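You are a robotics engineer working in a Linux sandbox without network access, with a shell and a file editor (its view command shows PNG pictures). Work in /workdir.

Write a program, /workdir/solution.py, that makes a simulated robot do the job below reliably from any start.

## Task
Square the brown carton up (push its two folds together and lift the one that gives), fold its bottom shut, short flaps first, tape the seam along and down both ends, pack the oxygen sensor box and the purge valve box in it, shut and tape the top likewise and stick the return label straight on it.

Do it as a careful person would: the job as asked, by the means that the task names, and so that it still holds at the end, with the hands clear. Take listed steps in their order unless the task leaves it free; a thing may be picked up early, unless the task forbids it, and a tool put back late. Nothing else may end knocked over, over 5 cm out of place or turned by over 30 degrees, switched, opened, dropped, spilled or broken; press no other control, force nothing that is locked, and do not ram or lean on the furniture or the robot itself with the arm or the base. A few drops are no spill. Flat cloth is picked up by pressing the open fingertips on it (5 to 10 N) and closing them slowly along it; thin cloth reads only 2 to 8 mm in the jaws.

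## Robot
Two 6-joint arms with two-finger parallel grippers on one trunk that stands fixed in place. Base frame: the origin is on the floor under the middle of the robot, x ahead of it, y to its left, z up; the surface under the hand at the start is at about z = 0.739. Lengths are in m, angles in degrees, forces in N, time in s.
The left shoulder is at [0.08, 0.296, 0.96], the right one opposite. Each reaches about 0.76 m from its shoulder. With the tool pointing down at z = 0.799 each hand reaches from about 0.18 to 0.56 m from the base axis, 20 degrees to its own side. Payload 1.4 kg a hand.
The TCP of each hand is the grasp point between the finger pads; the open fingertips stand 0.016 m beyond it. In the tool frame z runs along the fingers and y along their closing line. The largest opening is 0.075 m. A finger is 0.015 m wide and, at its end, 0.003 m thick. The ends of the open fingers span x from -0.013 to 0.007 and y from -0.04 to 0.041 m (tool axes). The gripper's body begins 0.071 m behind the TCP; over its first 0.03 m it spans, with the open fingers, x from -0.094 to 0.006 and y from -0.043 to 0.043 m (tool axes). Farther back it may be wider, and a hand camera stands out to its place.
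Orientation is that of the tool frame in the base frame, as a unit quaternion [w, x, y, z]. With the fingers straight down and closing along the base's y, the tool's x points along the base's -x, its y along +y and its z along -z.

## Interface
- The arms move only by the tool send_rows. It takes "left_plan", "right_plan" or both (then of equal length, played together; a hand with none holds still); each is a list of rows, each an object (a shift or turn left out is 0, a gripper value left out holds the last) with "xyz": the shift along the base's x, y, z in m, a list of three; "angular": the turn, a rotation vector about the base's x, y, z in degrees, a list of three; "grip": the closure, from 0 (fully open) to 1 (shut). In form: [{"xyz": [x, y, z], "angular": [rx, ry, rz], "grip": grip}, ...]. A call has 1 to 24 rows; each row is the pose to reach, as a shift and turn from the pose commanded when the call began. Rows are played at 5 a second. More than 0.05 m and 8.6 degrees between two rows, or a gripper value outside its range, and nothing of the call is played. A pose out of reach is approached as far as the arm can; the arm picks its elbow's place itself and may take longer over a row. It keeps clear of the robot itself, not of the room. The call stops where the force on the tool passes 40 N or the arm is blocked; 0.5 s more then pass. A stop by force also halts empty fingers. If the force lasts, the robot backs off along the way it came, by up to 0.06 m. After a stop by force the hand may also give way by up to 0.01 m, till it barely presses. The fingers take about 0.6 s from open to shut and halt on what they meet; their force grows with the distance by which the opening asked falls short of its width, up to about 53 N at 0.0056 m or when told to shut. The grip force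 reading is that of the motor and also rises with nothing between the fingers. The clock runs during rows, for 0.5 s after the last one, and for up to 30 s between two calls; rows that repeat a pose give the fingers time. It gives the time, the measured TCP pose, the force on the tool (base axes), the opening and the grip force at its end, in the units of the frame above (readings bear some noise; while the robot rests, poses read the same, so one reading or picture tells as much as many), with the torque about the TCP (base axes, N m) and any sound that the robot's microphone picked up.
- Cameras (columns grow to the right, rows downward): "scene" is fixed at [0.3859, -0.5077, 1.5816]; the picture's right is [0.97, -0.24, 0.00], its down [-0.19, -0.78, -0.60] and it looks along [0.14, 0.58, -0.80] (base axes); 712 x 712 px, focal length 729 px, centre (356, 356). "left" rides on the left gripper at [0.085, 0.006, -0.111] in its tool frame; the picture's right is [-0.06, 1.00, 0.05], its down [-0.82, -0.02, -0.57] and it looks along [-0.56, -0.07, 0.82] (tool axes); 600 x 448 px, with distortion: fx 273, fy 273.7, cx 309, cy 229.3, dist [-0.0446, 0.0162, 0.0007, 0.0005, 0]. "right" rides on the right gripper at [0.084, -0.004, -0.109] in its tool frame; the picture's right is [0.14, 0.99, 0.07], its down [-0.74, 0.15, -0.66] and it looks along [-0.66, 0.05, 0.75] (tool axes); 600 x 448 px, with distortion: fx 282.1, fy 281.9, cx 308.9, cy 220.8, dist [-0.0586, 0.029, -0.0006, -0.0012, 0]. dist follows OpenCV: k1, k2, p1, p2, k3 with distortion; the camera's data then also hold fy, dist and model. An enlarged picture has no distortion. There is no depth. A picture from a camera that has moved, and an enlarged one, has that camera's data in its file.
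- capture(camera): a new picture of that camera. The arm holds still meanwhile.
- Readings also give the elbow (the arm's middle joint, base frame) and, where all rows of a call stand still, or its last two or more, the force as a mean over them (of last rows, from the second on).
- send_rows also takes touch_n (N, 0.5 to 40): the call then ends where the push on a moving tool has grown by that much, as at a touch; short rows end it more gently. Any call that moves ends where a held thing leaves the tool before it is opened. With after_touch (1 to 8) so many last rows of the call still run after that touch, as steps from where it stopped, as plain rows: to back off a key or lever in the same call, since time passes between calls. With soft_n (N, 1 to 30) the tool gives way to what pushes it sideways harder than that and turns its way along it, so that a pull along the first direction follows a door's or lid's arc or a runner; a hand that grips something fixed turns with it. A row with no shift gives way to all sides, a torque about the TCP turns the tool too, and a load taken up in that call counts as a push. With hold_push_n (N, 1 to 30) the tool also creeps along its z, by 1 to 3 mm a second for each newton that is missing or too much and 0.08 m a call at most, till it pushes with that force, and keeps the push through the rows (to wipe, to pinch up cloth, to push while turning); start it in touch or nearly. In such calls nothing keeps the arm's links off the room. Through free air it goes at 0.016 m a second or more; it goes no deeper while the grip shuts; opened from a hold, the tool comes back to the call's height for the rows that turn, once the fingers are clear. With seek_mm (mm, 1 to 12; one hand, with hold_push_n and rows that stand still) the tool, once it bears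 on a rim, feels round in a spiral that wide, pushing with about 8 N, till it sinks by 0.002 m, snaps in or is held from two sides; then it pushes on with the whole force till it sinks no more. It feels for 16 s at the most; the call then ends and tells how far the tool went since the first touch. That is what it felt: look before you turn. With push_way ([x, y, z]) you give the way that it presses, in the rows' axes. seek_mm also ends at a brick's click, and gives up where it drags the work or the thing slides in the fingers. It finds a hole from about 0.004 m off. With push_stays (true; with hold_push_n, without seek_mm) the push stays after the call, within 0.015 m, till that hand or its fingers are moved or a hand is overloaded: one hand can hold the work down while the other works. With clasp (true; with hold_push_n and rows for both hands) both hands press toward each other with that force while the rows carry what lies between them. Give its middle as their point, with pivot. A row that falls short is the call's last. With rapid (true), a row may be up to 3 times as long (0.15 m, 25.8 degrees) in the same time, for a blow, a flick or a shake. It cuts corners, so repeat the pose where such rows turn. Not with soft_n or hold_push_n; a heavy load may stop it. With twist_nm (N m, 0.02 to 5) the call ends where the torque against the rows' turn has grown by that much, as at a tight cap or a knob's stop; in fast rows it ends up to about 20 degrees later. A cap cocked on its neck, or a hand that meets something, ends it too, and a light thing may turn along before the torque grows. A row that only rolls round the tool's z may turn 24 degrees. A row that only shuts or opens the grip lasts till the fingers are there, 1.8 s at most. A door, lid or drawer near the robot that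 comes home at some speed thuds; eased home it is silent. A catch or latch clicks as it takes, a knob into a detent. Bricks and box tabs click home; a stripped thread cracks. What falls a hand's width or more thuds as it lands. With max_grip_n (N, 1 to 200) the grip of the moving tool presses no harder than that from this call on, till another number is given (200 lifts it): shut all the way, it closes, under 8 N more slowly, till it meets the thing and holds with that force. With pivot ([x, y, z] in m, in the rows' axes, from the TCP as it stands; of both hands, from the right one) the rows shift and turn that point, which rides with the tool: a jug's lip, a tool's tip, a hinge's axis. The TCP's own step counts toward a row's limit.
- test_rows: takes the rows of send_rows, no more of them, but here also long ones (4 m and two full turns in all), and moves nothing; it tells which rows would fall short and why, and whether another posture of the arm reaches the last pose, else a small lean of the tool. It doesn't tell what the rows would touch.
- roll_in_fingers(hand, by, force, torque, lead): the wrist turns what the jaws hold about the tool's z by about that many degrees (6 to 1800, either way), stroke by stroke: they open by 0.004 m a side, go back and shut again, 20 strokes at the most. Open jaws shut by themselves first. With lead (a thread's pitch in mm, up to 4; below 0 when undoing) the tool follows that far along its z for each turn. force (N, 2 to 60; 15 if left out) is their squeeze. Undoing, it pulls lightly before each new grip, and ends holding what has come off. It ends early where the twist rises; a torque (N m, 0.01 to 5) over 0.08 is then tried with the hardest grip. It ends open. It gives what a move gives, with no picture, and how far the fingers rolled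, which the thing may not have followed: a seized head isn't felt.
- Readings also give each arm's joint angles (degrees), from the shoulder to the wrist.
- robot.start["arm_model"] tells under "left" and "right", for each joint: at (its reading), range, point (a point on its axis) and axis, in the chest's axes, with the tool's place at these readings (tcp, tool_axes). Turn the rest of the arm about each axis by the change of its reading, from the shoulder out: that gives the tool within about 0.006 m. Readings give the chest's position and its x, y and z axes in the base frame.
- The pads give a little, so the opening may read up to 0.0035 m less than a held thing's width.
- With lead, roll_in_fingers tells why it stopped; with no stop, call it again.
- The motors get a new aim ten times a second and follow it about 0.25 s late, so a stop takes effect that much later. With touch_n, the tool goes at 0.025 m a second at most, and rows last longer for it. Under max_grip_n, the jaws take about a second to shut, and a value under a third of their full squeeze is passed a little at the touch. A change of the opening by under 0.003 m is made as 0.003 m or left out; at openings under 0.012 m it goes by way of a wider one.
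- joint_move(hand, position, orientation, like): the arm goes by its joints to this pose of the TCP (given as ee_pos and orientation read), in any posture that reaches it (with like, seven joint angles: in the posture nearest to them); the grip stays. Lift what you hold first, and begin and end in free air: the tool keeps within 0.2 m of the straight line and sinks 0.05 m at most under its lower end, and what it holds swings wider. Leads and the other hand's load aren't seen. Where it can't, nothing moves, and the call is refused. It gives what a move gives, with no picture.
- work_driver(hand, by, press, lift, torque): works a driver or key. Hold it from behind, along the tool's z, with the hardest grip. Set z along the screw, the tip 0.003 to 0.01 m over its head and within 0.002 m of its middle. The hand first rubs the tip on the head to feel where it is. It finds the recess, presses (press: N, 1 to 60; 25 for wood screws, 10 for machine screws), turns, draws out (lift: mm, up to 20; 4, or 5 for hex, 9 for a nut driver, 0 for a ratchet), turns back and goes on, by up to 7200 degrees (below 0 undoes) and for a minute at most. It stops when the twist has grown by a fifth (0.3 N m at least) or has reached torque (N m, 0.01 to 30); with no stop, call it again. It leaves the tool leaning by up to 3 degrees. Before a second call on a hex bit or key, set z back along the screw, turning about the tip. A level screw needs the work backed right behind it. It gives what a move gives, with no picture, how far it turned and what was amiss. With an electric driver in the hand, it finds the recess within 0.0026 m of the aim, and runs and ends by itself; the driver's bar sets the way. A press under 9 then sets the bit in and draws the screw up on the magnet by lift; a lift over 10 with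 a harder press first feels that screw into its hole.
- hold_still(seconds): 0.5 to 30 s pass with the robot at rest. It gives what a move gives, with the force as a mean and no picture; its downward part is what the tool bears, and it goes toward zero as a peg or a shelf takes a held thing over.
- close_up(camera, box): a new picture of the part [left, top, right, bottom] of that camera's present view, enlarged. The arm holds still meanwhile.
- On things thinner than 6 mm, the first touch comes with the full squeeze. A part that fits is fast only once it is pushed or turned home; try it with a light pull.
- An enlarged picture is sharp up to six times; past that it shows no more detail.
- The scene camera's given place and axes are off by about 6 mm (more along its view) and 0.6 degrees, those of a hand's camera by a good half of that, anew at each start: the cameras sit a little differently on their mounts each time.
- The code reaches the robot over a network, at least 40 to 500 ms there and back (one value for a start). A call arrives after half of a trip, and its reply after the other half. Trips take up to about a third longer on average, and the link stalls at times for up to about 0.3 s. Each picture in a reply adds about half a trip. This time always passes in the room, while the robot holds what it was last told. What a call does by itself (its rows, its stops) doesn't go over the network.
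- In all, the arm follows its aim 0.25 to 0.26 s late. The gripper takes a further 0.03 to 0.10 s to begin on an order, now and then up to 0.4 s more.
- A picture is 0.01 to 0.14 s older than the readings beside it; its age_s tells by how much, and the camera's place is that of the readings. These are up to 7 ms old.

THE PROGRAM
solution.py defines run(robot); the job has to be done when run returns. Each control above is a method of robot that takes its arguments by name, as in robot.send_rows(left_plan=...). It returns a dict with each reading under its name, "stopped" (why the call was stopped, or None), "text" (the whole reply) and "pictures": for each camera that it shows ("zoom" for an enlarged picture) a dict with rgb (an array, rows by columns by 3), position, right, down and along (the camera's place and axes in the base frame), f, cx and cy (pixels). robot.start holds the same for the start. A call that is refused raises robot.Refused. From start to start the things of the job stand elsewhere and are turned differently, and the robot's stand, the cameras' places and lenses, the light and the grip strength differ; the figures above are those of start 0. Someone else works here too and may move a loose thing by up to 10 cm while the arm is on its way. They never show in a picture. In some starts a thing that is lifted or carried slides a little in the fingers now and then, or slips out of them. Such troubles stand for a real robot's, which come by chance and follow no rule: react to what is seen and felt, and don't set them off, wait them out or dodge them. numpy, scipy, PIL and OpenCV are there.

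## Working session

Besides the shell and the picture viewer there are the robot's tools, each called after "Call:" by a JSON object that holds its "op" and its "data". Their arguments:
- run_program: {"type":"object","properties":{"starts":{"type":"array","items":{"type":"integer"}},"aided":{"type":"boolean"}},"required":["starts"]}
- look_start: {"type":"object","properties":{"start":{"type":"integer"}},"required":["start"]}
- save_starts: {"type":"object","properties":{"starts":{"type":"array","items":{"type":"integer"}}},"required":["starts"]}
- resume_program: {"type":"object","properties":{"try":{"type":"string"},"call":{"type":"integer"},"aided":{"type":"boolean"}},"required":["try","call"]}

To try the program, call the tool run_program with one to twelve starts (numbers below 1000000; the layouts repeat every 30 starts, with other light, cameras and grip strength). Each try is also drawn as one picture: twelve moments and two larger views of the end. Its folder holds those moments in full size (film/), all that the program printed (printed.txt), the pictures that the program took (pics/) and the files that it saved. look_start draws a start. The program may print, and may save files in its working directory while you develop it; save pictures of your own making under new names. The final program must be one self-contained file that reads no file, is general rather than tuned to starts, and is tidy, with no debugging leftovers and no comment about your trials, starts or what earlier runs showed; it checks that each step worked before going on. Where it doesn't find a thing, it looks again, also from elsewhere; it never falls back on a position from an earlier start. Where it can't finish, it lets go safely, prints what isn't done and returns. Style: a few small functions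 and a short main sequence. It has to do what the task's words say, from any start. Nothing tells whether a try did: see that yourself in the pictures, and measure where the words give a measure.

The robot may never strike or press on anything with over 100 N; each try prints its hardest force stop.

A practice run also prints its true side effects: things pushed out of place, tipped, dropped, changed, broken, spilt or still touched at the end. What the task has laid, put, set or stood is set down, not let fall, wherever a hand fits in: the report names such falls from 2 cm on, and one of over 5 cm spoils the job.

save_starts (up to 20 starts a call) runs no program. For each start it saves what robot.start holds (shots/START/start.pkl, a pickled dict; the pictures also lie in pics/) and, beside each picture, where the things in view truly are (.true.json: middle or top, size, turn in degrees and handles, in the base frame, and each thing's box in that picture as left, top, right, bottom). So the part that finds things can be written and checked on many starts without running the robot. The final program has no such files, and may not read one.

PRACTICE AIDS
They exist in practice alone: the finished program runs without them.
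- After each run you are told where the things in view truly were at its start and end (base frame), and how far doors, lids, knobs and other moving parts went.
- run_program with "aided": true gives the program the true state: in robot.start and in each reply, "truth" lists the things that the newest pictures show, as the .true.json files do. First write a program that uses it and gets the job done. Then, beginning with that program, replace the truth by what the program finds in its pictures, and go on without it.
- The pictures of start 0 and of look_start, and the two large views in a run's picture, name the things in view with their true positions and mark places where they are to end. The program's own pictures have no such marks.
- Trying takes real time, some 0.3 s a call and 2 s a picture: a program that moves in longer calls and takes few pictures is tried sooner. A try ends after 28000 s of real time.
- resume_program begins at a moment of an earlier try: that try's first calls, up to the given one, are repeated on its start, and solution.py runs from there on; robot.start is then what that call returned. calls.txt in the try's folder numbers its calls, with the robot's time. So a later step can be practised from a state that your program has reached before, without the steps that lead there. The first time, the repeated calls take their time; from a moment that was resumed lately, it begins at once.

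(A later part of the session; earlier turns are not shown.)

```bash
cd /workdir && cat src/f_plan.py src/g2_room.py src/g_bench.py
```

```text
# ------------------------------------------------------------------ planning

FINGER_BALLS = ((0, 0.011, 0.003), (0.001, -0.001, 0.005), (-0.013, -0.001, 0.005), (0, -0.015, 0.006), (-0.013, -0.015, 0.006),
                (-0.026, -0.015, 0.006), (-0.002, -0.03, 0.009), (-0.021, -0.03, 0.009), (-0.04, -0.03, 0.009),
                (-0.006, -0.05, 0.014), (-0.035, -0.05, 0.014), (-0.064, -0.05, 0.014))
LINK_BALLS = {6: [(x, y, -0.074, 0.02) for x in (-0.012, -0.044, -0.076) for y in (-0.029, 0, 0.029)]
              + [(-0.044, 0, z, 0.033) for z in (-0.11, -0.14, -0.172)]
              + [(x, 0, -0.122, 0.01) for x in (0, 0.02, 0.04, 0.06)] + [(0.088, 0, -0.119, 0.022)],
              3: [(0.074, 0, 0.07, 0.038), (0.03, 0, 0.05, 0.035), (0, 0, 0, 0.045)],
              2: [(x, 0, 0.06, 0.04) for x in (0.06, 0.11, 0.16, 0.2)] + [(0, 0, 0, 0.1)],
              1: [(0, 0, z, 0.05) for z in (0.12, 0.2)]}
TRUNK = [(pose((0, 0, 0.88)), vec(0.15, 0.42, 0.04)), (pose((0, 0, 0.45)), vec(0.08, 0.08, 0.45))]
ARM_GAP = 0.01


def arm_balls(hand, q, width, held=()):
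    """The arm as balls: their middles and radii. The fingers' come first, from their ends on."""
    frames = link_frames(hand, q)
    fingers = [(x, side * (width / 2 + 0.8 * r), z, r) for x, z, r in FINGER_BALLS for side in (-1, 1)]
    groups = [(6, fingers)] + list(LINK_BALLS.items()) + [(6, held)] * (len(held) > 0)
    middles = [spread_out(frames[link], np.array(balls)[:, :3]) for link, balls in groups]
    return np.concatenate(middles, axis=-2), np.concatenate([np.array(balls)[:, 3] for _, balls in groups])


def gaps(middles, radii, blocks, balls=None):
    """How far each ball is from the nearest of the blocks and of the other balls."""
    points = middles.reshape(-1, 3).T.astype(np.float32)
    nearest = np.ones(points.shape[1], np.float32)
    for T, half in blocks:
        back = inv(T).astype(np.float32)
        out = abs(back[:3, :3] @ points + back[:3, 3:]) - half.astype(np.float32)[:, None]
        nearest = np.minimum(nearest, np.sqrt(np.sum(np.maximum(out, 0) ** 2, 0)) + np.minimum(out.max(0), 0))
    if balls is not None:
        others, sizes = (a[balls[1] > 0.008].astype(np.float32) for a in balls)
        squares = np.sum(others ** 2, 1)[:, None] - 2 * others @ points + np.sum(points ** 2, 0)
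        nearest = np.minimum(nearest, np.min(np.sqrt(abs(squares)) - sizes[:, None], 0) - ARM_GAP)
    return nearest.reshape(middles.shape[:-1]) - radii


def risk(hand, T, blocks, balls=None, width=0.0, held=(), touching=6, margin=0.0):
    """0 for poses that are well within reach and clear; 1 where a joint is at its limit or the arm touches."""
    q, spare = solve_joints(hand, T)
    middles, radii = arm_balls(hand, q, width, held)
    lack = np.maximum(0, 1 - (gaps(middles, radii, blocks + TRUNK, balls) - margin) / np.clip(radii, 0.005, 0.022))[..., touching:]
    return np.maximum(0, 1.3 - spare / 10) ** 2 + lack.max(-1) ** 2 + 0.02 * (np.sum(lack ** 2, -1) + (q[..., 5] / 100) ** 2)


def leaning(lean_x, lean_y, roll):
    """Tool axes: fingers down and camera toward the robot, rolled, then the fingers' ends swung along x and y."""
    return from_turn(vec(lean_y, -lean_x, 0)) @ rot(Z, roll) @ aim(-Z, -X)


def fingertip(point, R):
    return pose(point - R @ FINGER_END, R)


def smoothest(options, costs, turn):
    """One of the orientations for each step, so that their costs and the turns between them add up to the least."""
    total, routes = costs[0], np.arange(len(costs[0]))[:, None]
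    for before, now, cost in zip(options, options[1:], costs[1:]):
        sums = total + (3 - now.reshape(-1, 9) @ before.reshape(-1, 9).T) / np.radians(turn) ** 2
        total, routes = cost + sums.min(1), np.c_[routes[sums.argmin(1)], np.arange(len(cost))]
    return [option[k] for option, k in zip(options, routes[total.argmin()])]


def plan_stroke(hand, points, scenes, wish, turn=60):
    """Poses that lead the shut fingertips along points, clear of the blocks and balls that `scenes` has for each."""
    dice = np.random.default_rng(0)
    options = [leaning(*dice.uniform((-40, -90, -170), (100, 90, 170), (1500, 3)).T)] * len(points)
    for scatter in (16, 10, 6, 3, 0):
        stops = [fingertip(point, option) for point, option in zip(points, options)]
        costs = [risk(hand, T, *scene) + wish(T, k) for k, (T, scene) in enumerate(zip(stops, scenes))]
        best = smoothest(options, costs, turn)
        nudges = from_turn(np.r_[np.zeros((1, 3)), dice.normal(size=(200, 3)) * scatter])
        options = [nudges @ R for R in best]
    return [fingertip(point, R) for point, R in zip(points, best)]


def plan_way(hand, start, goal, blocks, balls, width, held=()):
    """Poses that lead through free air from one pose to another."""
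    a, b = solve_joints(hand, start)[0], solve_joints(hand, goal)[0]
    even = np.linspace(0, 1, int(np.clip(abs(b - a).max() / 4, 10, 26)))[1:-1, None]
    shares = even - 0.08 * np.sin(2 * np.pi * even)

    def way(x):
        bow = (x * abs(x) * vec(40, 45, 45, 45, 45, 45, 15, 18, 18, 20, 20, 20))[..., None, :]
        return tool_pose(hand, a + shares * (b - a) + np.sin(np.pi * even) * bow[..., :6] + np.sin(2 * np.pi * even) * bow[..., 6:])

    def risks(T):
        return risk(hand, T, blocks, balls, width, held, 0, 0.015 * np.sin(np.pi * even))

    def cost(x):
        T = way(x)
        ends = np.broadcast_to([start[:3, 3], goal[:3, 3]], (len(x), 2, 3))
        strides = length(np.diff(np.concatenate([ends[:, :1], T[..., :3, 3], ends[:, 1:]], 1), axis=1))
        return length(risks(T)) + 0.12 * np.sum(x ** 4, 1) + 4 * np.sum(strides ** 2, 1)

    T = way(np.zeros(12))
    if risks(T).max() > 0.25:
        T = way(search(cost, -np.ones(12), np.ones(12), 100, 8))
    return list(T) + [goal]


# ------------------------------------------- looking round and making room

LOOKOUTS = (((-25, 32, 68, 81, 9, 42), (25, 20, 94, 79, 12, 54)),
            ((-45, -22, 131, 25, -18, 99), (13, 8, 53, 80, -35, 106)),
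            ((-48, -2, 92, 79, -46, 78), (-36, -2, 134, 29, -52, 51)),
            ((22, -14, 95, 79, 4, 73), (-44, 22, 112, 42, -54, 33)),
            ((-31, 31, 82, 81, -26, -7), (17, 28, 75, 80, -3, -43)),
            ((3, 8, 133, 11, 51, -89), (20, -12, 72, 80, 50, -101)),
            ((0, 15, 54, 77, 54, -105), (54, -12, 120, 42, 53, -77)),
            ((-25, 0, 100, 80, 0, -10), (-15, 0, 100, 80, 0, 10)))


def survey(arms):
    """Looks at the table from many sides, which also shows the arms' errors, and finds the things on it."""
    views = []
    for postures in LOOKOUTS:
        arms.swing(dict(left=1, right=1), **{hand: tool_pose(hand, vec(*q)) for hand, q in zip(HANDS, postures)})
        views += [View(arms, hand) for hand in HANDS]
    calibration, flat = Calibration(arms, views), [(tube_middle(0), vec((LONG + SHORT) / 2, DEEP / 2 + FLAP, BOARD))]
    front = calibration.level_on(locate(views, "brown", flat, pose((0.45, -0.15, 0.74), rot(Z, -90)), 0.4, (-50, 0, 50))[0])
    balance_colours(arms, views, front)
    bench = Bench(arms, front, table_edges(views, front[2, 3]))
    foot = locate(views, "pale", [(pose(0.03 * X), vec(0.03, 0.215, 0))], pose((0.75, -0.15, bench.level)), 0.33, (-30, 30))[0]
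    bench.things["leaflet"] = foot @ turned(Y, -60) @ pose((0.15, 0, -0.02)), vec(0.15, 0.22, 0.02)
    for name, half, hand, height in (("green", BOXES["green"], "left", 0), ("blue", BOXES["blue"], "left", 0),
                                     ("label", LABEL, "left", 2 * FEEDER[2]), ("gun", GUN, "right", 0)):
        bench.things[name] = pose((0.5, 0.35 * SIDE[hand] - 0.2, bench.level + height + half[2])), half
        bench.find(name, hand, views, 0.4)
    bench.things["feeder"] = bench.things["label"][0] @ pose((0.026, 0, -FEEDER[2])), FEEDER
    bench.spots = Spots(bench)
    return bench


def choose_spot(bench, cartons, wish, slack, inset, awkward=lambda frames: 0):
    """Where the carton, in all these shapes, has room and is that far in on the table. `wish` tells where the arms
    work best: distance and bearing from the left arm's foot, and heading; `slack` how much each of them may differ."""
    points = dots([block for carton in cartons for block in carton.blocks()])
    fixtures = [bench.things[name] for name in ("leaflet", "feeder", "label")]

    def placed(x):
        distance, bearing, turn = np.moveaxis(wish + x * slack, -1, 0)
        return pose(arm_foot("left") * (1, 1, 0) + vec(distance * cosd(bearing), distance * sind(bearing), bench.level), rot(Z, turn))

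    def cost(x):
        room = gaps(spread_out(placed(x), points), 0, fixtures).min(-1)
        lacks = np.maximum(0, [0.035 - room, inset - bench.inside(placed(x)[:, :3, 3])])
        return np.sum(x ** 2, 1) + np.sum((lacks / 0.012) ** 2, 0) + 5 * awkward(placed(x))

    x = search(cost, (-4, -4, -4), (4, 4, 4), 100)
    return placed(x) @ cartons[0].frame


class Spots:
    """Where the carton is to be for each part of the job, and the room that it takes there."""

    def __init__(self, bench):
        flat = Carton(tube_middle(2))
        tube = Carton(turned(X, -90), 90).at_height(0)
        lying, upright = (Carton(turned(X, tilt), 90, np.repeat((0, 90), 4)).at_height(0) for tilt in (0, -90))
        self.flat = choose_spot(bench, [flat, flat.opened(136)], vec(0.56, -41, -98), vec(0.07, 10, 12), 0.14, opening_risk)
        self.bottom_up = choose_spot(bench, [tube], vec(0.55, -46.5, -55), vec(0.02, 4, 6), 0.1)
        self.lying = choose_spot(bench, [lying], vec(0.57, -44, -90), vec(0.025, 5, 10), 0.1)
        self.top_up = choose_spot(bench, [upright], vec(0.48, -45, -63), vec(0.012, 4, 5), 0.09)
        self.room = flat.moved(self.flat).opened(136).blocks() + [(self.flat @ pose((0.26, -0.03, 0)), vec(0.06, 0.1, 0.1))] + [
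            (frame @ carton.bulk()[0], carton.bulk()[1]) for carton, frame in
            ((flat, bench.carton.frame), (flat, self.flat), (tube, self.bottom_up), (lying, self.lying), (upright, self.top_up))]


def crowding(bench, name, frame, margin, others=True):
    """0 where a thing is well on the table and that far from the carton's room and from the other things."""
    blocks = bench.spots.room + [block for other, block in bench.things.items() if others and other != name]
    points = dots([(np.eye(4), bench.things[name][1])])
    balls = GUN_BALLS if name == "gun" else np.c_[points, np.zeros(len(points))]
    room = gaps(spread_out(frame, balls[:, :3]), balls[:, 3], blocks).min(-1)
    return np.sum((np.maximum(0, [margin - room, 0.07 - bench.inside(frame[..., :3, 3])]) / 0.02) ** 2, 0)


def free_place(bench, name, margin, low, high, awkward):
    """A place for a thing between two bounds for x, y and heading: free, handy and not far from where it is."""
    frame, half = bench.things[name]

    def placed(x):
        return pose(vec(x[..., 0], x[..., 1], bench.level + half[2]), rot(Z, x[..., 2]))

    x = search(lambda x: crowding(bench, name, placed(x), margin) + awkward(placed(x)) + length(x[:, :2] - frame[:2, 3]), low, high)
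    return placed(x)


# ------------------------------------------------- what is known of the work

NAMES = dict(green="purge valve box", blue="oxygen sensor box", gun="tape gun", label="return label")
SIDES = ((-0.4, 0, 1), (0.4, 0.3, 1), (-1, -0.3, 0.8))


class Carton:
    def __init__(self, frame, opening=2.0, flaps=np.zeros(8)):
        self.frame, self.opening, self.flaps = frame, opening, np.array(flaps, float)

    def blocks(self):
        return carton_blocks(self.frame, self.opening, self.flaps)

    def moved(self, frame):
        return Carton(frame, self.opening, self.flaps)

    def reversed(self):
        """The same carton with its other end as the one to work on."""
        return Carton(self.frame @ turned(X, 180), 180 - self.opening, self.flaps[[6, 5, 4, 7, 2, 1, 0, 3]])

    def tumbled(self):
        """The carton on each of the three other sides that it may roll onto."""
        return [self.moved(self.frame @ turned(X, angle)).at_height(self.lowest()) for angle in (90, 180, 270)]

    def front(self):
        return self.frame @ inv(tube_middle(self.opening))

    def opened(self, opening):
        """The lying carton with its walls raised to that angle."""
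        return Carton(self.front() @ tube_middle(opening), opening, self.flaps)

    def face(self):
        """The middle of the working end when it is shut: x along the seam, z outwards."""
        return self.frame @ turned(X, 90) @ pose((DEEP + BOARD) / 2 * Z)

    def folded(self, sides, angle):
        carton = self.moved(self.frame)
        carton.flaps[:4][list(sides)] = angle
        return carton

    def hinge(self, side, angle):
        return self.frame @ flap_frame(wall_frames(self.opening), -1, side, angle)

    def on_flap(self, side, angle, radius, off=0.0):
        """A point over the outside of a flap at the working end."""
        return apply(self.hinge(side, angle), (0, -radius, -BOARD / 2 - off))

    def balance(self):
        """Its centre of mass, in its own frame."""
        blocks = carton_blocks(np.eye(4), self.opening, self.flaps)
        return np.average([T[:3, 3] for T, _ in blocks], axis=0, weights=[half.prod() for _, half in blocks])

    def bulk(self):
        """One block around all of it, in its own frame."""
        points = dots(carton_blocks(np.eye(4), self.opening, self.flaps))
        return pose((points.min(0) + points.max(0)) / 2), np.ptp(points, axis=0) / 2

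    def lowest(self):
        return min(T[2, 3] - abs(T[2, :3]) @ half for T, half in self.blocks())

    def at_height(self, z):
        return self.moved(shifted(self.frame, (z - self.lowest()) * Z))


def match_carton(views, guess):
    """Fits the carton from a guess on: the share that fits and the carton."""
    def shaped(x):
        walls = Carton(nudged(guess.frame, x), guess.opening + x[4], guess.flaps).at_height(guess.lowest() + x[2])
        return Carton(walls.frame, walls.opening, guess.flaps + x[5:])

    flat, shut = guess.opening < 10, np.repeat(np.all(guess.flaps.reshape(2, 4) == 90, 1), 4)
    spread = np.r_[0.03, 0.03, 0.002, 10, 0.1 if flat or shut.any() else 10, np.where(shut | flat, 0.1, 3)]
    x, share = fit_shape(views, lambda x: shaped(x).blocks(), np.zeros(13), spread, "brown", (24, 16, 10, 6, 4, 3))
    x[2], x[5:] = 0, np.where(abs(x[5:]) < 6, 0, x[5:])
    return share, shaped(x)


def read_flaps(views, carton):
    """Tries the flaps of the working end at all angles and keeps those at which their edges show best."""
    def support(side, angle):
        blocks = carton.folded([side], angle).blocks()
        edges = [find_edges(view, blocks, "brown", 3) for view in views]
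        return np.sum(1 / (1 + (edge_misses(views, edges, blocks) / 2) ** 2)) - 0.35 * sum(len(edge[0]) for edge in edges) \
            - min(8, abs(angle - carton.flaps[side]))

    for side in (FRONT, BACK, LEFT, RIGHT):
        carton = carton.folded([side], max([carton.flaps[side], *range(0, 125, 4)], key=lambda angle: support(side, angle)))
    return carton


class Bench:
    """The table with the things on it, and the arms' ways between them."""

    def __init__(self, arms, front, edges):
        self.arms, self.level, self.edges = arms, front[2, 3], edges
        self.carton, self.things, self.homes, self.loads = Carton(front @ tube_middle(2)), {}, {}, {}

    def blocks(self, carton=None, without=()):
        table = (pose((0.75, -0.2, self.level - 0.05)), vec(0.55, 1, 0.05))
        gone = [*without, *(name for name, _ in self.loads.values())]
        return [table] + [block for name, block in self.things.items() if name not in gone] + (carton or self.carton).blocks()

    def inside(self, points):
        """How far points are from the table's nearest edge."""
        return np.min([apply(inv(edge), points)[..., 0] for edge in self.edges], 0)

    def balls(self, hand, *poses):
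        """The arm with what it holds, where it is or at all of these poses."""
        arm = self.arms[hand]
        middles, radii = arm_balls(hand, solve_joints(hand, np.array(poses or [arm.goal]))[0], arm.width, arm.held)
        return middles.reshape(-1, 3), np.tile(radii, len(middles))

    def go(self, hand, T, closure=None):
        arm = self.arms[hand]
        if solve_joints(hand, T)[1] < -8:
            raise Failed(f"the {hand} hand does not reach that far")
        way = plan_way(hand, arm.goal, T, self.blocks(), self.balls(OTHER[hand]), arm.width, arm.held)
        self.arms.move(0.22, 40, None if closure is None else {hand: closure}, **{hand: way})
        self.arms.settle(hand)

    def withdraw(self, *hands):
        """Lifts hands off what they press on and takes them out of the way."""
        for hand in hands:
            if self.arms[hand].push.any():
                self.arms.move(**{hand: self.arms[hand].goal})
                self.arms.move(**{hand: shifted(self.arms[hand].goal, 0.04 * Z)})
            self.go(hand, tool_pose(hand, vec(20 * SIDE[hand], -10, 100, 70, 0, 0)))

    def look(self, hand, point, side, distance=0.36):
        """Takes a view of a point, from that side of it as far as the arm can."""
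        mount, blocks, other = self.arms[hand].mount, self.blocks(), self.balls(OTHER[hand])
        blocks = [(T, half + 0.02) for T, half in blocks]

        def cost(q):
            T = tool_pose(hand, q)
            sight = point - (T @ mount)[:, :3, 3]
            return risk(hand, T, blocks, other, 0.0, self.arms[hand].held, 0) + 30 * (length(sight) - distance) ** 2 \
                + 8 * (1 - np.sum((T @ mount)[:, :3, :3] @ unit((0, -0.3, 1)) * unit(sight), 1)) + (1 + unit(sight) @ unit(side))

        self.go(hand, tool_pose(hand, search(cost, (-80, -40, 30, -60, -75, -105), (80, 70, 150, 80, 75, 105))))
        return View(self.arms, hand)

    def find(self, name, hand, views, radius=0.2):
        """Finds a thing in the views, around where it was; else the hand looks for it from other sides."""
        frame, half = self.things[name]
        sectors = range(0, 360, 60) if name == "gun" else (-60, 0, 60)
        for side in [None] * bool(views) + list(SIDES):
            views = views + [self.look(hand, frame[:3, 3], side)] if side else views
            share, *found = match_thing(views, name, frame, half)
            if share < 0.6:
                roughs = locate(views, *looks_of(name, half), frame, radius, sectors)[:3]
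                share, *found = max((match_thing(views, name, rough, half) for rough in roughs), key=lambda match: match[0])
            if share > 0.52:
                self.things[name] = tuple(found)
                return
        raise Failed(f"the {NAMES[name]} is not to be seen")

    def see_carton(self, *others):
        """Looks how the carton lies: as it is thought to, or in one of the other ways."""
        views, guesses = [], [self.carton, *others]
        for side in SIDES:
            views += [self.look(hand, self.carton.frame[:3, 3], vec(*side) + 0.5 * SIDE[hand] * Y, 0.4) for hand in HANDS]
            matches = [match_carton(views, self.carton)]
            for guess in guesses if matches[0][0] < 0.65 else []:
                roughs = [guess.frame] + locate(views, "brown", [guess.bulk()], guess.frame, 0.25, (-60, 0, 60))
                matches += [match_carton(views, guess.moved(rough)) for rough in roughs]
            carton = match_carton(views, max(matches, key=lambda match: match[0])[1])[1]
            share, carton = match_carton(views, read_flaps(views, carton) if carton.frame[2, 1] < -0.9 else carton)
            if share > 0.5:
                self.carton = carton
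                return
        raise Failed("the carton is not to be seen")

    def reach_for(self, name, hand, plan, height, closure):
        """Brings the hand down on a thing, and follows if that has been moved meanwhile; gives the grasp."""
        for _ in range(4):
            grasp = plan()
            self.go(hand, shifted(self.things[name][0] @ grasp, height * Z), closure)
            self.find(name, hand, [View(self.arms, hand)])
            pick = self.things[name][0] @ grasp
            if close_to(self.arms[hand].goal, shifted(pick, height * Z), 0.012, 6):
                self.arms.move(0.08, **{hand: [shifted(pick, 0.8 * height * Z), pick]})
                return grasp
        raise Failed(f"the {NAMES[name]} is out of reach")

    def take(self, name, hand, grasp, width, force):
        self.loads[hand] = name, grasp
        if abs(self.arms.grip(hand, 1, max_grip_n=force) - width) > 0.006:
            self.release(hand, self.things[name][0], 0.075)
            raise Failed(f"the hand did not get hold of the {NAMES[name]}")

    def release(self, hand, place, width):
        name = self.loads.pop(hand)[0]
        self.things[name] = place, self.things[name][1]
        self.arms[hand].carry()
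        self.arms.move(**{hand: self.arms[hand].goal})
        self.arms.grip(hand, 1 - width / 0.075, max_grip_n=200)
```

```bash
cd /workdir && cat src/h0_open.py src/h_turn.py src/i_flaps.py
```

```text
# ---------------------------------------------------- squaring the carton up

LOWER_FINGER = FINGER_END - 0.025 * Y


def slide_carton(bench, goal):
    """Presses a fingertip of either hand on the flat carton and slides it."""
    arms, paths, beside, down = bench.arms, {}, None, dict(left=-5 * Z, right=-5 * Z)
    frames = [blend(bench.carton.frame, goal, share) for share in np.linspace(0, 1, 4)]
    for hand in HANDS:
        points = [apply(frame, (-0.13 * SIDE[hand], -0.01, 0.003)) for frame in frames]
        paths[hand] = plan_stroke(hand, points, [(bench.blocks(), beside)] * 4, lambda T, k: 1 + T[:, 2, 2], 25)
        beside = bench.balls(hand, *paths[hand])
    for hand in HANDS:
        bench.go(hand, shifted(paths[hand][0], 0.03 * Z), 1)
    arms.move(0.05, **{hand: paths[hand][0] for hand in HANDS})
    arms.press(**down)
    arms.move(0.06, 20, push=down, **paths)
    ends = {hand: path[-1] for hand, path in paths.items()}
    for _ in range(2):
        lags = {hand: (apply(T, FINGER_END) - arms[hand].tip()) * (1, 1, 0) for hand, T in ends.items()}
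        arms.move(0.06, push=down, **{hand: shifted(arms[hand].goal, lag) for hand, lag in lags.items()})
    arms.move(0.06, **ends)
    arms.move(**{hand: shifted(T, 0.04 * Z) for hand, T in ends.items()})
    bench.carton = bench.carton.moved(goal)
    bench.see_carton()


def on_ledge(front, across, height):
    return front @ fingertip(vec(0.025, across, height), rot(X, 30) @ aim(-Z, -X))


def at_fold(front, along, height, lean=45):
    """The open right hand with the end of its lower finger there."""
    return front @ pose((along, -0.035, height), rot(Y, lean) @ aim(-Z, -Y)) @ pose(-LOWER_FINGER)


def on_wall(front, angle):
    along, _, height = vec(0.117, 0, BOARD) + rot(Y, -angle) @ (0.158, 0, -BOARD)
    return at_fold(front, along, height, np.interp(angle, (45, 90), (45, 55)))


def opening_risk(front):
    return sum(risk("left", on_ledge(front, *place), [], margin=0.005) for place in ((-0.13, 0.004), (-0.15, 0.03))) \
        + sum(risk("right", T, []) for T in (at_fold(front, 0.305, 0.03), on_wall(front, 45)))


def raise_walls(bench):
    """Holds the lower layer down by the ledge of its flap, pushes the right fold at the left one and lifts it, and
    holds it well past upright until the creases have set, so that the carton springs back to square."""
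    arms, front, first = bench.arms, bench.carton.front(), bench.carton.opening
    bench.go("left", on_ledge(front, -0.15, 0.03), 1)
    arms.move(0.06, left=on_ledge(front, -0.15, 0.006))
    arms.move(0.03, left=on_ledge(front, -0.129, 0.006))
    arms.move(0.005, push=dict(left=-12 * Z), left=on_ledge(front, -0.13, 0.004))
    bench.go("right", at_fold(front, 0.305, 0.03), 1 / 3)
    arms["right"].carry(end=LOWER_FINGER)
    arms.move(0.04, push=dict(right=-1.5 * Z), right=at_fold(front, 0.303, 0.002))
    arms.move(0.03, push=dict(right=-1.5 * Z - 3.5 * front[:3, 0]), right=at_fold(front, 0.285, 0.002))
    for angles in ((5,), (10, 20, 30, 45)):
        arms.move(0.04, push=dict(right=-3 * front[:3, 0] * (first < 10)),
                  right=[at_fold(front, 0.115 + SHORT * cosd(a), SHORT * sind(a) - 0.004) for a in angles])
    arms.move(0.12, right=[on_wall(front, angle) for angle in range(50, 141, 6)])
    arms.robot.hold_still(seconds=9)
    arms.move(0.12, right=[on_wall(front, angle) for angle in range(135, 40, -10)])
    arms["right"].carry()
    bench.carton = bench.carton.opened(90)
    arms.move(left=on_ledge(front, -0.13, 0.006))
    arms.move(0.08, grips=dict(right=1), left=on_ledge(front, -0.152, 0.03), right=arms["right"].goal)


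def square_up(bench):
    bench.see_carton()
    for slack in (0.012, 0.015, 0.02):
        if bench.carton.opening < 10 and not close_to(bench.carton.frame, bench.spots.flat, slack, 300 * slack):
            slide_carton(bench, bench.spots.flat)
    raise_walls(bench)
    bench.see_carton(*(bench.carton.opened(angle) for angle in (2, 25, 55)))
    if bench.carton.opening < 82:
        raise Failed("the carton did not stay open")


# -------------------------------------------------------- turning the carton

def carry_carton(bench, goal):
    """Lifts the carton between two fingertips, so that it swings as it is to stand, and sets it down in that frame."""
    arms, carton = bench.arms, bench.carton
    pin = carton.balance() + 0.058 * goal[2, :3]
    end = carton.moved(goal).at_height(bench.level)
    tilt = wrap(angle_of(*goal[2, 1:3]) - angle_of(*carton.frame[2, 1:3]))
    stages = [carton.moved(carton.frame @ turned(X, share * tilt)).at_height(bench.level) for share in (0, 0.3, 0.6, 1)]
    start, stop = apply(carton.frame, pin), apply(end.frame, pin)
    heights = [apply(stage.frame, pin)[2] for stage in stages]
    top = max(heights) + 0.015
    points = [vec(*start[:2], z) for z in heights[:3] + [top]] + [vec(*stop[:2], top), stop]
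    stages = [stage.moved(shifted(stage.frame, point - apply(stage.frame, pin))) for stage, point in zip(stages + [end, end], points)]
    stages[4:4] = [carton.moved(blend(stages[3].frame, stages[4].frame, share)) for share in (0.25, 0.5, 0.75)]
    scenes = [(bench.blocks(stage),) for stage in stages]
    inward = {hand: [SIDE[hand] * stage.frame[:3, 0] for stage in stages] for hand in HANDS}
    paths = {}
    for hand in HANDS:
        tips = [apply(stage.frame, pin - SIDE[hand] * (LONG / 2 + BOARD + 0.002) * X) for stage in stages]
        paths[hand] = plan_stroke(hand, tips, scenes, lambda T, k: 0.15 * (1 - T[:, :3, 2] @ inward[hand][k]), 25)

    def tips_at(k, gap=0.0):
        return {hand: shifted(paths[hand][k], -gap * inward[hand][k]) for hand in HANDS}

    def squeeze(k):
        return {hand: 8 * inward[hand][k] for hand in HANDS}

    for hand, T in tips_at(0, 0.02).items():
        bench.go(hand, T, 1)
    arms.move(0.05, **tips_at(0))
    arms.move(push=squeeze(0), **tips_at(0))
    arms.move(0.07, push=squeeze(0), **{hand: path[1:4] for hand, path in paths.items()})
    arms.move(0.1, push=squeeze(8), **{hand: path[4:8] for hand, path in paths.items()})
    arms.move(0.05, push=squeeze(8), **tips_at(8))
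    arms.move(**tips_at(8))
    arms.move(0.08, **tips_at(8, 0.03))
    bench.carton = end


def plan_pinch(bench, goal, hand):
    """Poses that scoop up the edge of the lying tube's upper flap and tip the tube over its far edge onto its end."""
    carton, edge = bench.carton, vec(0, -DEEP / 2 - FLAP, (SHORT + BOARD) / 2)
    end = carton.moved(goal).at_height(bench.level)

    def tipped(base, angle, about):
        stage = base.moved(base.frame @ pose(about, rot(X, angle)) @ pose(-about))
        return stage.at_height(bench.level)

    raised, leant = tipped(carton, -52, edge), tipped(end, 32, -edge)
    stages = [tipped(carton, -SCOOP, edge), raised] \
        + [carton.moved(blend(raised.frame, leant.frame, share)).at_height(bench.level + 0.03) for share in (0, 0.5, 1)] \
        + [leant, tipped(end, 16, -edge), end]

    def poses(x):
        grasp = fingertip(edge + vec(x[..., 2], 0.028, 0), rot(Z, x[..., 0]) @ aim(Y, X) @ rot(Z, 180 * (x[..., 1] > 0)))
        path = [stage.frame @ grasp for stage in stages]
        return [shifted(path[0], apply(carton.frame, edge) - apply(stages[0].frame, edge))] + path + [path[-1] @ pose(-0.05 / cosd(x[..., :1]) * Z)]

    def cost(x):
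        return sum(risk(hand, T, blocks, None, 0.03, (), 24) for T, blocks in zip(poses(x), scenes)) + (x[:, 0] / 150) ** 2 + (x[:, 2] / 0.06) ** 2

    scenes = [bench.blocks(stage) for stage in [carton] + stages + [end]]
    x = search(cost, (-65, -1, -0.03), (65, 1, 0.03), 80, 5)
    return poses(x)


SCOOP = 18.0


def stand_on_end(bench):
    arms, carton, goal, hand = bench.arms, bench.carton, bench.spots.bottom_up, "left"
    path = plan_pinch(bench, goal, hand)
    slope = carton.frame[:3, :3] @ rot(X, -SCOOP)
    ready = shifted(path[0], 0.014 * slope[:, 2])
    bench.go(hand, shifted(ready, -0.05 * slope[:, 1]), 0.35)
    arms.move(0.08, **{hand: [ready, shifted(ready, 0.025 * Z)]})
    arms.move(0.08, grips={hand: 1}, **{hand: shifted(path[0], 0.06 * Z)})
    arms.move(0.1, 30, **{hand: path[1:6]})
    arms.move(0.08, 25, **{hand: path[6:-1] + [shifted(path[-2], 0.022 * Z)] * 6 + [path[-2]]})
    arms.grip(hand, 0.6)
    arms.move(**{hand: path[-1]})
    bench.carton = carton.moved(goal).at_height(bench.level)
    bench.see_carton(carton)
    if bench.carton.frame[2, 1] > -0.9:
        raise Failed("the carton does not stand on its end")


def turn_over(bench):
    """Lays the carton on its side and then stands it on its bottom."""
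    goal = bench.spots.top_up
    if bench.carton.flaps[FRONT] > 45:
        bench.carton = bench.carton.reversed()
    for _ in range(5):
        if close_to(bench.carton.frame, goal, 0.02, 8):
            return
        carry_carton(bench, bench.spots.lying if bench.carton.frame[2, 1] > 0.5 else goal)
        bench.see_carton(*bench.carton.tumbled())
    raise Failed("the carton could not be turned over")


# --------------------------------------------------------- folding the flaps

PUSH_OFF, CREASE_TORQUES = 0.005, (0.45, 0.3, 0.45, 0.3)


class Fold:
    """One hand's way over the outside of a flap, in its own half and clear of the other hand's poses beside(angle)."""

    def __init__(self, bench, hand, side, radius, last, beside, ending=None):
        self.hand, self.side, self.radius, self.torque = hand, side, radius, CREASE_TORQUES[side]
        self.carton, self.angles = Carton(bench.carton.frame, 90, bench.carton.flaps), np.linspace(0, last, round(last / 18) + 1)
        self.angle = self.rest = bench.carton.flaps[side]
        outward = -self.carton.hinge(side, 0)[:3, 2]

        def wish(T, k):
            middles, radii = arm_balls(hand, solve_joints(hand, T)[0], 0.0)
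            own_half = np.min(((middles - self.carton.frame[:3, 3]) @ outward - radii)[..., :41], -1)
            return np.maximum(0, 0.6 - own_half / 0.015) ** 2 + (ending(T) if ending and self.angles[k] == last else 0)

        scenes = [(bench.blocks(self.carton.folded((side, side - 2), angle)),
                   beside(angle) and bench.balls(OTHER[hand], *beside(angle))) for angle in self.angles]
        self.path = plan_stroke(hand, [self.carton.on_flap(side, a, radius, PUSH_OFF) for a in self.angles], scenes, wish)

    def place(self, angle, outwards=0.0, off=PUSH_OFF):
        step = np.clip(angle / self.angles[1], 0, len(self.path) - 1.001)
        lean = blend(self.path[int(step)], self.path[int(step) + 1], step % 1)[:3, :3]
        return fingertip(self.carton.on_flap(self.side, angle, self.radius + outwards, off), lean)

    def approach(self, bench):
        self.angle = self.rest = bench.carton.flaps[self.side]
        bench.go(self.hand, self.place(self.rest, 0.04 * (self.rest < 40), 0.035), 1)
        bench.arms.move(0.1, **{self.hand: self.place(self.rest, 0, 0.02)})

    def push(self):
        """The force on the flap: steeper than its face, so that the carton is less apt to slide or tip."""
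        slant, share = np.clip(90 - self.angle, -4, 22), np.clip((self.angle - self.rest) / 14, 0, 1)
        return share * self.torque / (self.radius * cosd(slant)) * self.carton.hinge(self.side, self.angle + slant)[:3, 2]

    def keeps_up(self, arms):
        """Learns how stiff the crease is from how far the fingertip lags."""
        lag = (apply(self.place(self.angle), FINGER_END) - arms[self.hand].tip()) @ self.carton.hinge(self.side, self.angle)[:3, :3]
        self.torque = max(0.4 * CREASE_TORQUES[self.side], self.torque + 11 * lag[2])
        if self.torque > 3.2 * CREASE_TORQUES[self.side] or length(lag) > 0.04:
            raise Failed("a flap did not fold")
        return abs(lag[2]) < 0.006


def bend(arms, folds, last, down=0.0, against=0.0):
    """Leads fingertips round their creases. A hand that is free presses down where it is and bears against the push."""
    first = min(fold.angle for fold in folds)
    for angle in np.linspace(first + 5, last, int((last - first) / 9) + 1):
        for fold in folds:
            fold.angle = max(fold.angle, angle)
        for _ in range(4):
            pushes = {fold.hand: fold.push() for fold in folds}
            bearing = {hand: -against * pushes[OTHER[hand]] * (1, 1, 0) - down * Z for hand in HANDS if down and hand not in pushes}
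            arms.move(0.06, push=pushes | bearing, **{fold.hand: fold.place(fold.angle) for fold in folds},
                      **{hand: arms[hand].goal for hand in bearing})
            if all([fold.keeps_up(arms) for fold in folds]):
                break


class Brace:
    """One hand's pinch of a flap from above, by which it holds the carton, squares it and tilts the flap in."""

    def __init__(self, bench, hand, side, most):
        self.hand, self.side, self.carton = hand, side, Carton(bench.carton.frame, 90, bench.carton.flaps)

        def grasp(x):
            return fingertip(-0.06 * Y, aim(x[..., :1] * X + Y, np.sign(x[..., 1:]) * X))

        def cost(x):
            return x[:, 0] ** 2 + sum(risk(hand, self.carton.hinge(side, angle) @ shifted(grasp(x), -off * Y),
                                           bench.blocks(self.carton.folded([side], angle)), None, 0.03, (), 12)
                                      for angle, off in ((0, 0.05), (0, 0), (most / 2, 0.05), (most, 0)))

        self.grasp = grasp(search(cost, (-1.2, -1), (1.2, 1), 40, 3))

    def place(self, angle, off=0.0, carton=None):
        return (carton or self.carton).hinge(self.side, angle) @ shifted(self.grasp, -off * Y)

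    def take(self, bench):
        rest = bench.carton.flaps[self.side]
        bench.go(self.hand, self.place(rest, 0.05, bench.carton), 0.5)
        bench.arms.move(0.1, **{self.hand: self.place(rest, 0, bench.carton)})
        if bench.arms.grip(self.hand, 1) < 0.001:
            raise Failed("the hand missed the flap")
        bench.arms.move(0.05, 25, **{self.hand: self.place(rest)})
        bench.carton = self.carton

    def crease(self, bench, most):
        """Tilts the flap in until it keeps half of that angle."""
        arms, rest = bench.arms, bench.carton.flaps[self.side]
        arms.move(0.06, 30, push={self.hand: -5 * Z}, **{self.hand: [self.place(a) for a in np.linspace(rest, most, 7)[1:]]})
        arms.robot.hold_still(seconds=2)
        arms.move(0.06, 30, push={self.hand: -2 * Z}, **{self.hand: [self.place(a * most) for a in (0.83, 0.67, 0.5)]})
        bench.carton = self.carton.folded([self.side], most / 2)

    def leave(self, bench):
        bench.arms.move(**{self.hand: bench.arms[self.hand].goal})
        bench.arms.grip(self.hand, 0.5)
        bench.arms.move(**{self.hand: self.place(bench.carton.flaps[self.side], 0.05)})


def fold_short_flaps(bench):
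    """Bends them far in, so that they spring back to level."""
    arms, brace = bench.arms, Brace(bench, "right", RIGHT, 60)
    arms.grip("left", 1)
    left = Fold(bench, "left", LEFT, 0.06, 170, lambda angle: [brace.place(30), brace.place(36)] if angle < 80 else None)
    right = Fold(bench, "right", RIGHT, 0.06, 170, lambda angle: [left.place(angle), left.place(max(angle, 70))])
    if bench.carton.flaps[RIGHT] < 22 or bench.carton.flaps[LEFT] < 22:
        bench.withdraw("left")
        brace.take(bench)
        brace.crease(bench, 60)
        left.approach(bench)
        bend(arms, [left], 70, 4, 0.8)
        brace.leave(bench)
    else:
        left.approach(bench)
    bench.carton = bench.carton.folded([LEFT], left.angle)
    right.approach(bench)
    bend(arms, [left, right], 168)
    arms.move(0.03, push={fold.hand: 1.3 * fold.push() for fold in (left, right)}, left=left.place(175), right=right.place(175))
    arms.robot.hold_still(seconds=3)
    for angles in ((150, 125, 100), (75, 50)):
        arms.move(0.08, **{fold.hand: [fold.place(angle) for angle in angles] for fold in (left, right)})
    bench.carton = left.carton.folded((LEFT, RIGHT), 94)
    bench.see_carton()


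def fold_long_flaps(bench):
    """Folds them and leaves the left hand on them, a finger on either side of the seam."""
    arms, face, brace = bench.arms, bench.carton.face(), Brace(bench, "left", BACK, 0)

    def hold(across, tilt):
        return face @ fingertip(vec(0, across, PUSH_OFF), rot(X, -tilt) @ aim(X - Z, -X))

    holding = arm_balls("left", solve_joints("left", hold(0, 0))[0], 0.03)
    left = Fold(bench, "left", BACK, 0.066, 90, lambda angle: None, lambda T: np.sum((T - hold(0.02, 20))[:, :3, :3] ** 2, (1, 2)))
    right = Fold(bench, "right", FRONT, 0.054, 90, lambda angle: [brace.place(0), left.place(angle)], lambda T: risk("right", T, [], holding))
    right.approach(bench)
    if right.rest < 30:
        brace.take(bench)
        bend(arms, [right], 90, 2, 1)
        brace.leave(bench)
    else:
        bend(arms, [right], 90)
    arms.press(right=-22 * Z)
    bench.carton = right.carton.folded([FRONT], 90)
    left.approach(bench)
    bend(arms, [left], 90, 22, 0.2)
    bench.carton = bench.carton.folded(range(4), 90)
    arms.move(0.03, push=dict(left=left.push()), left=hold(0.016, 8))
    arms.move(0.08, push=dict(left=left.push()), grips=dict(left=0.6), left=hold(0, 8))
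    arms.move(0.02, 15, push=dict(left=1.7 * left.push()), left=hold(0, 0), right=right.place(90))
    arms.move(0.1, right=shifted(right.place(90) @ pose(-0.05 * Z), 0.02 * Z))
    arms.press(left=-22 * Z)
```

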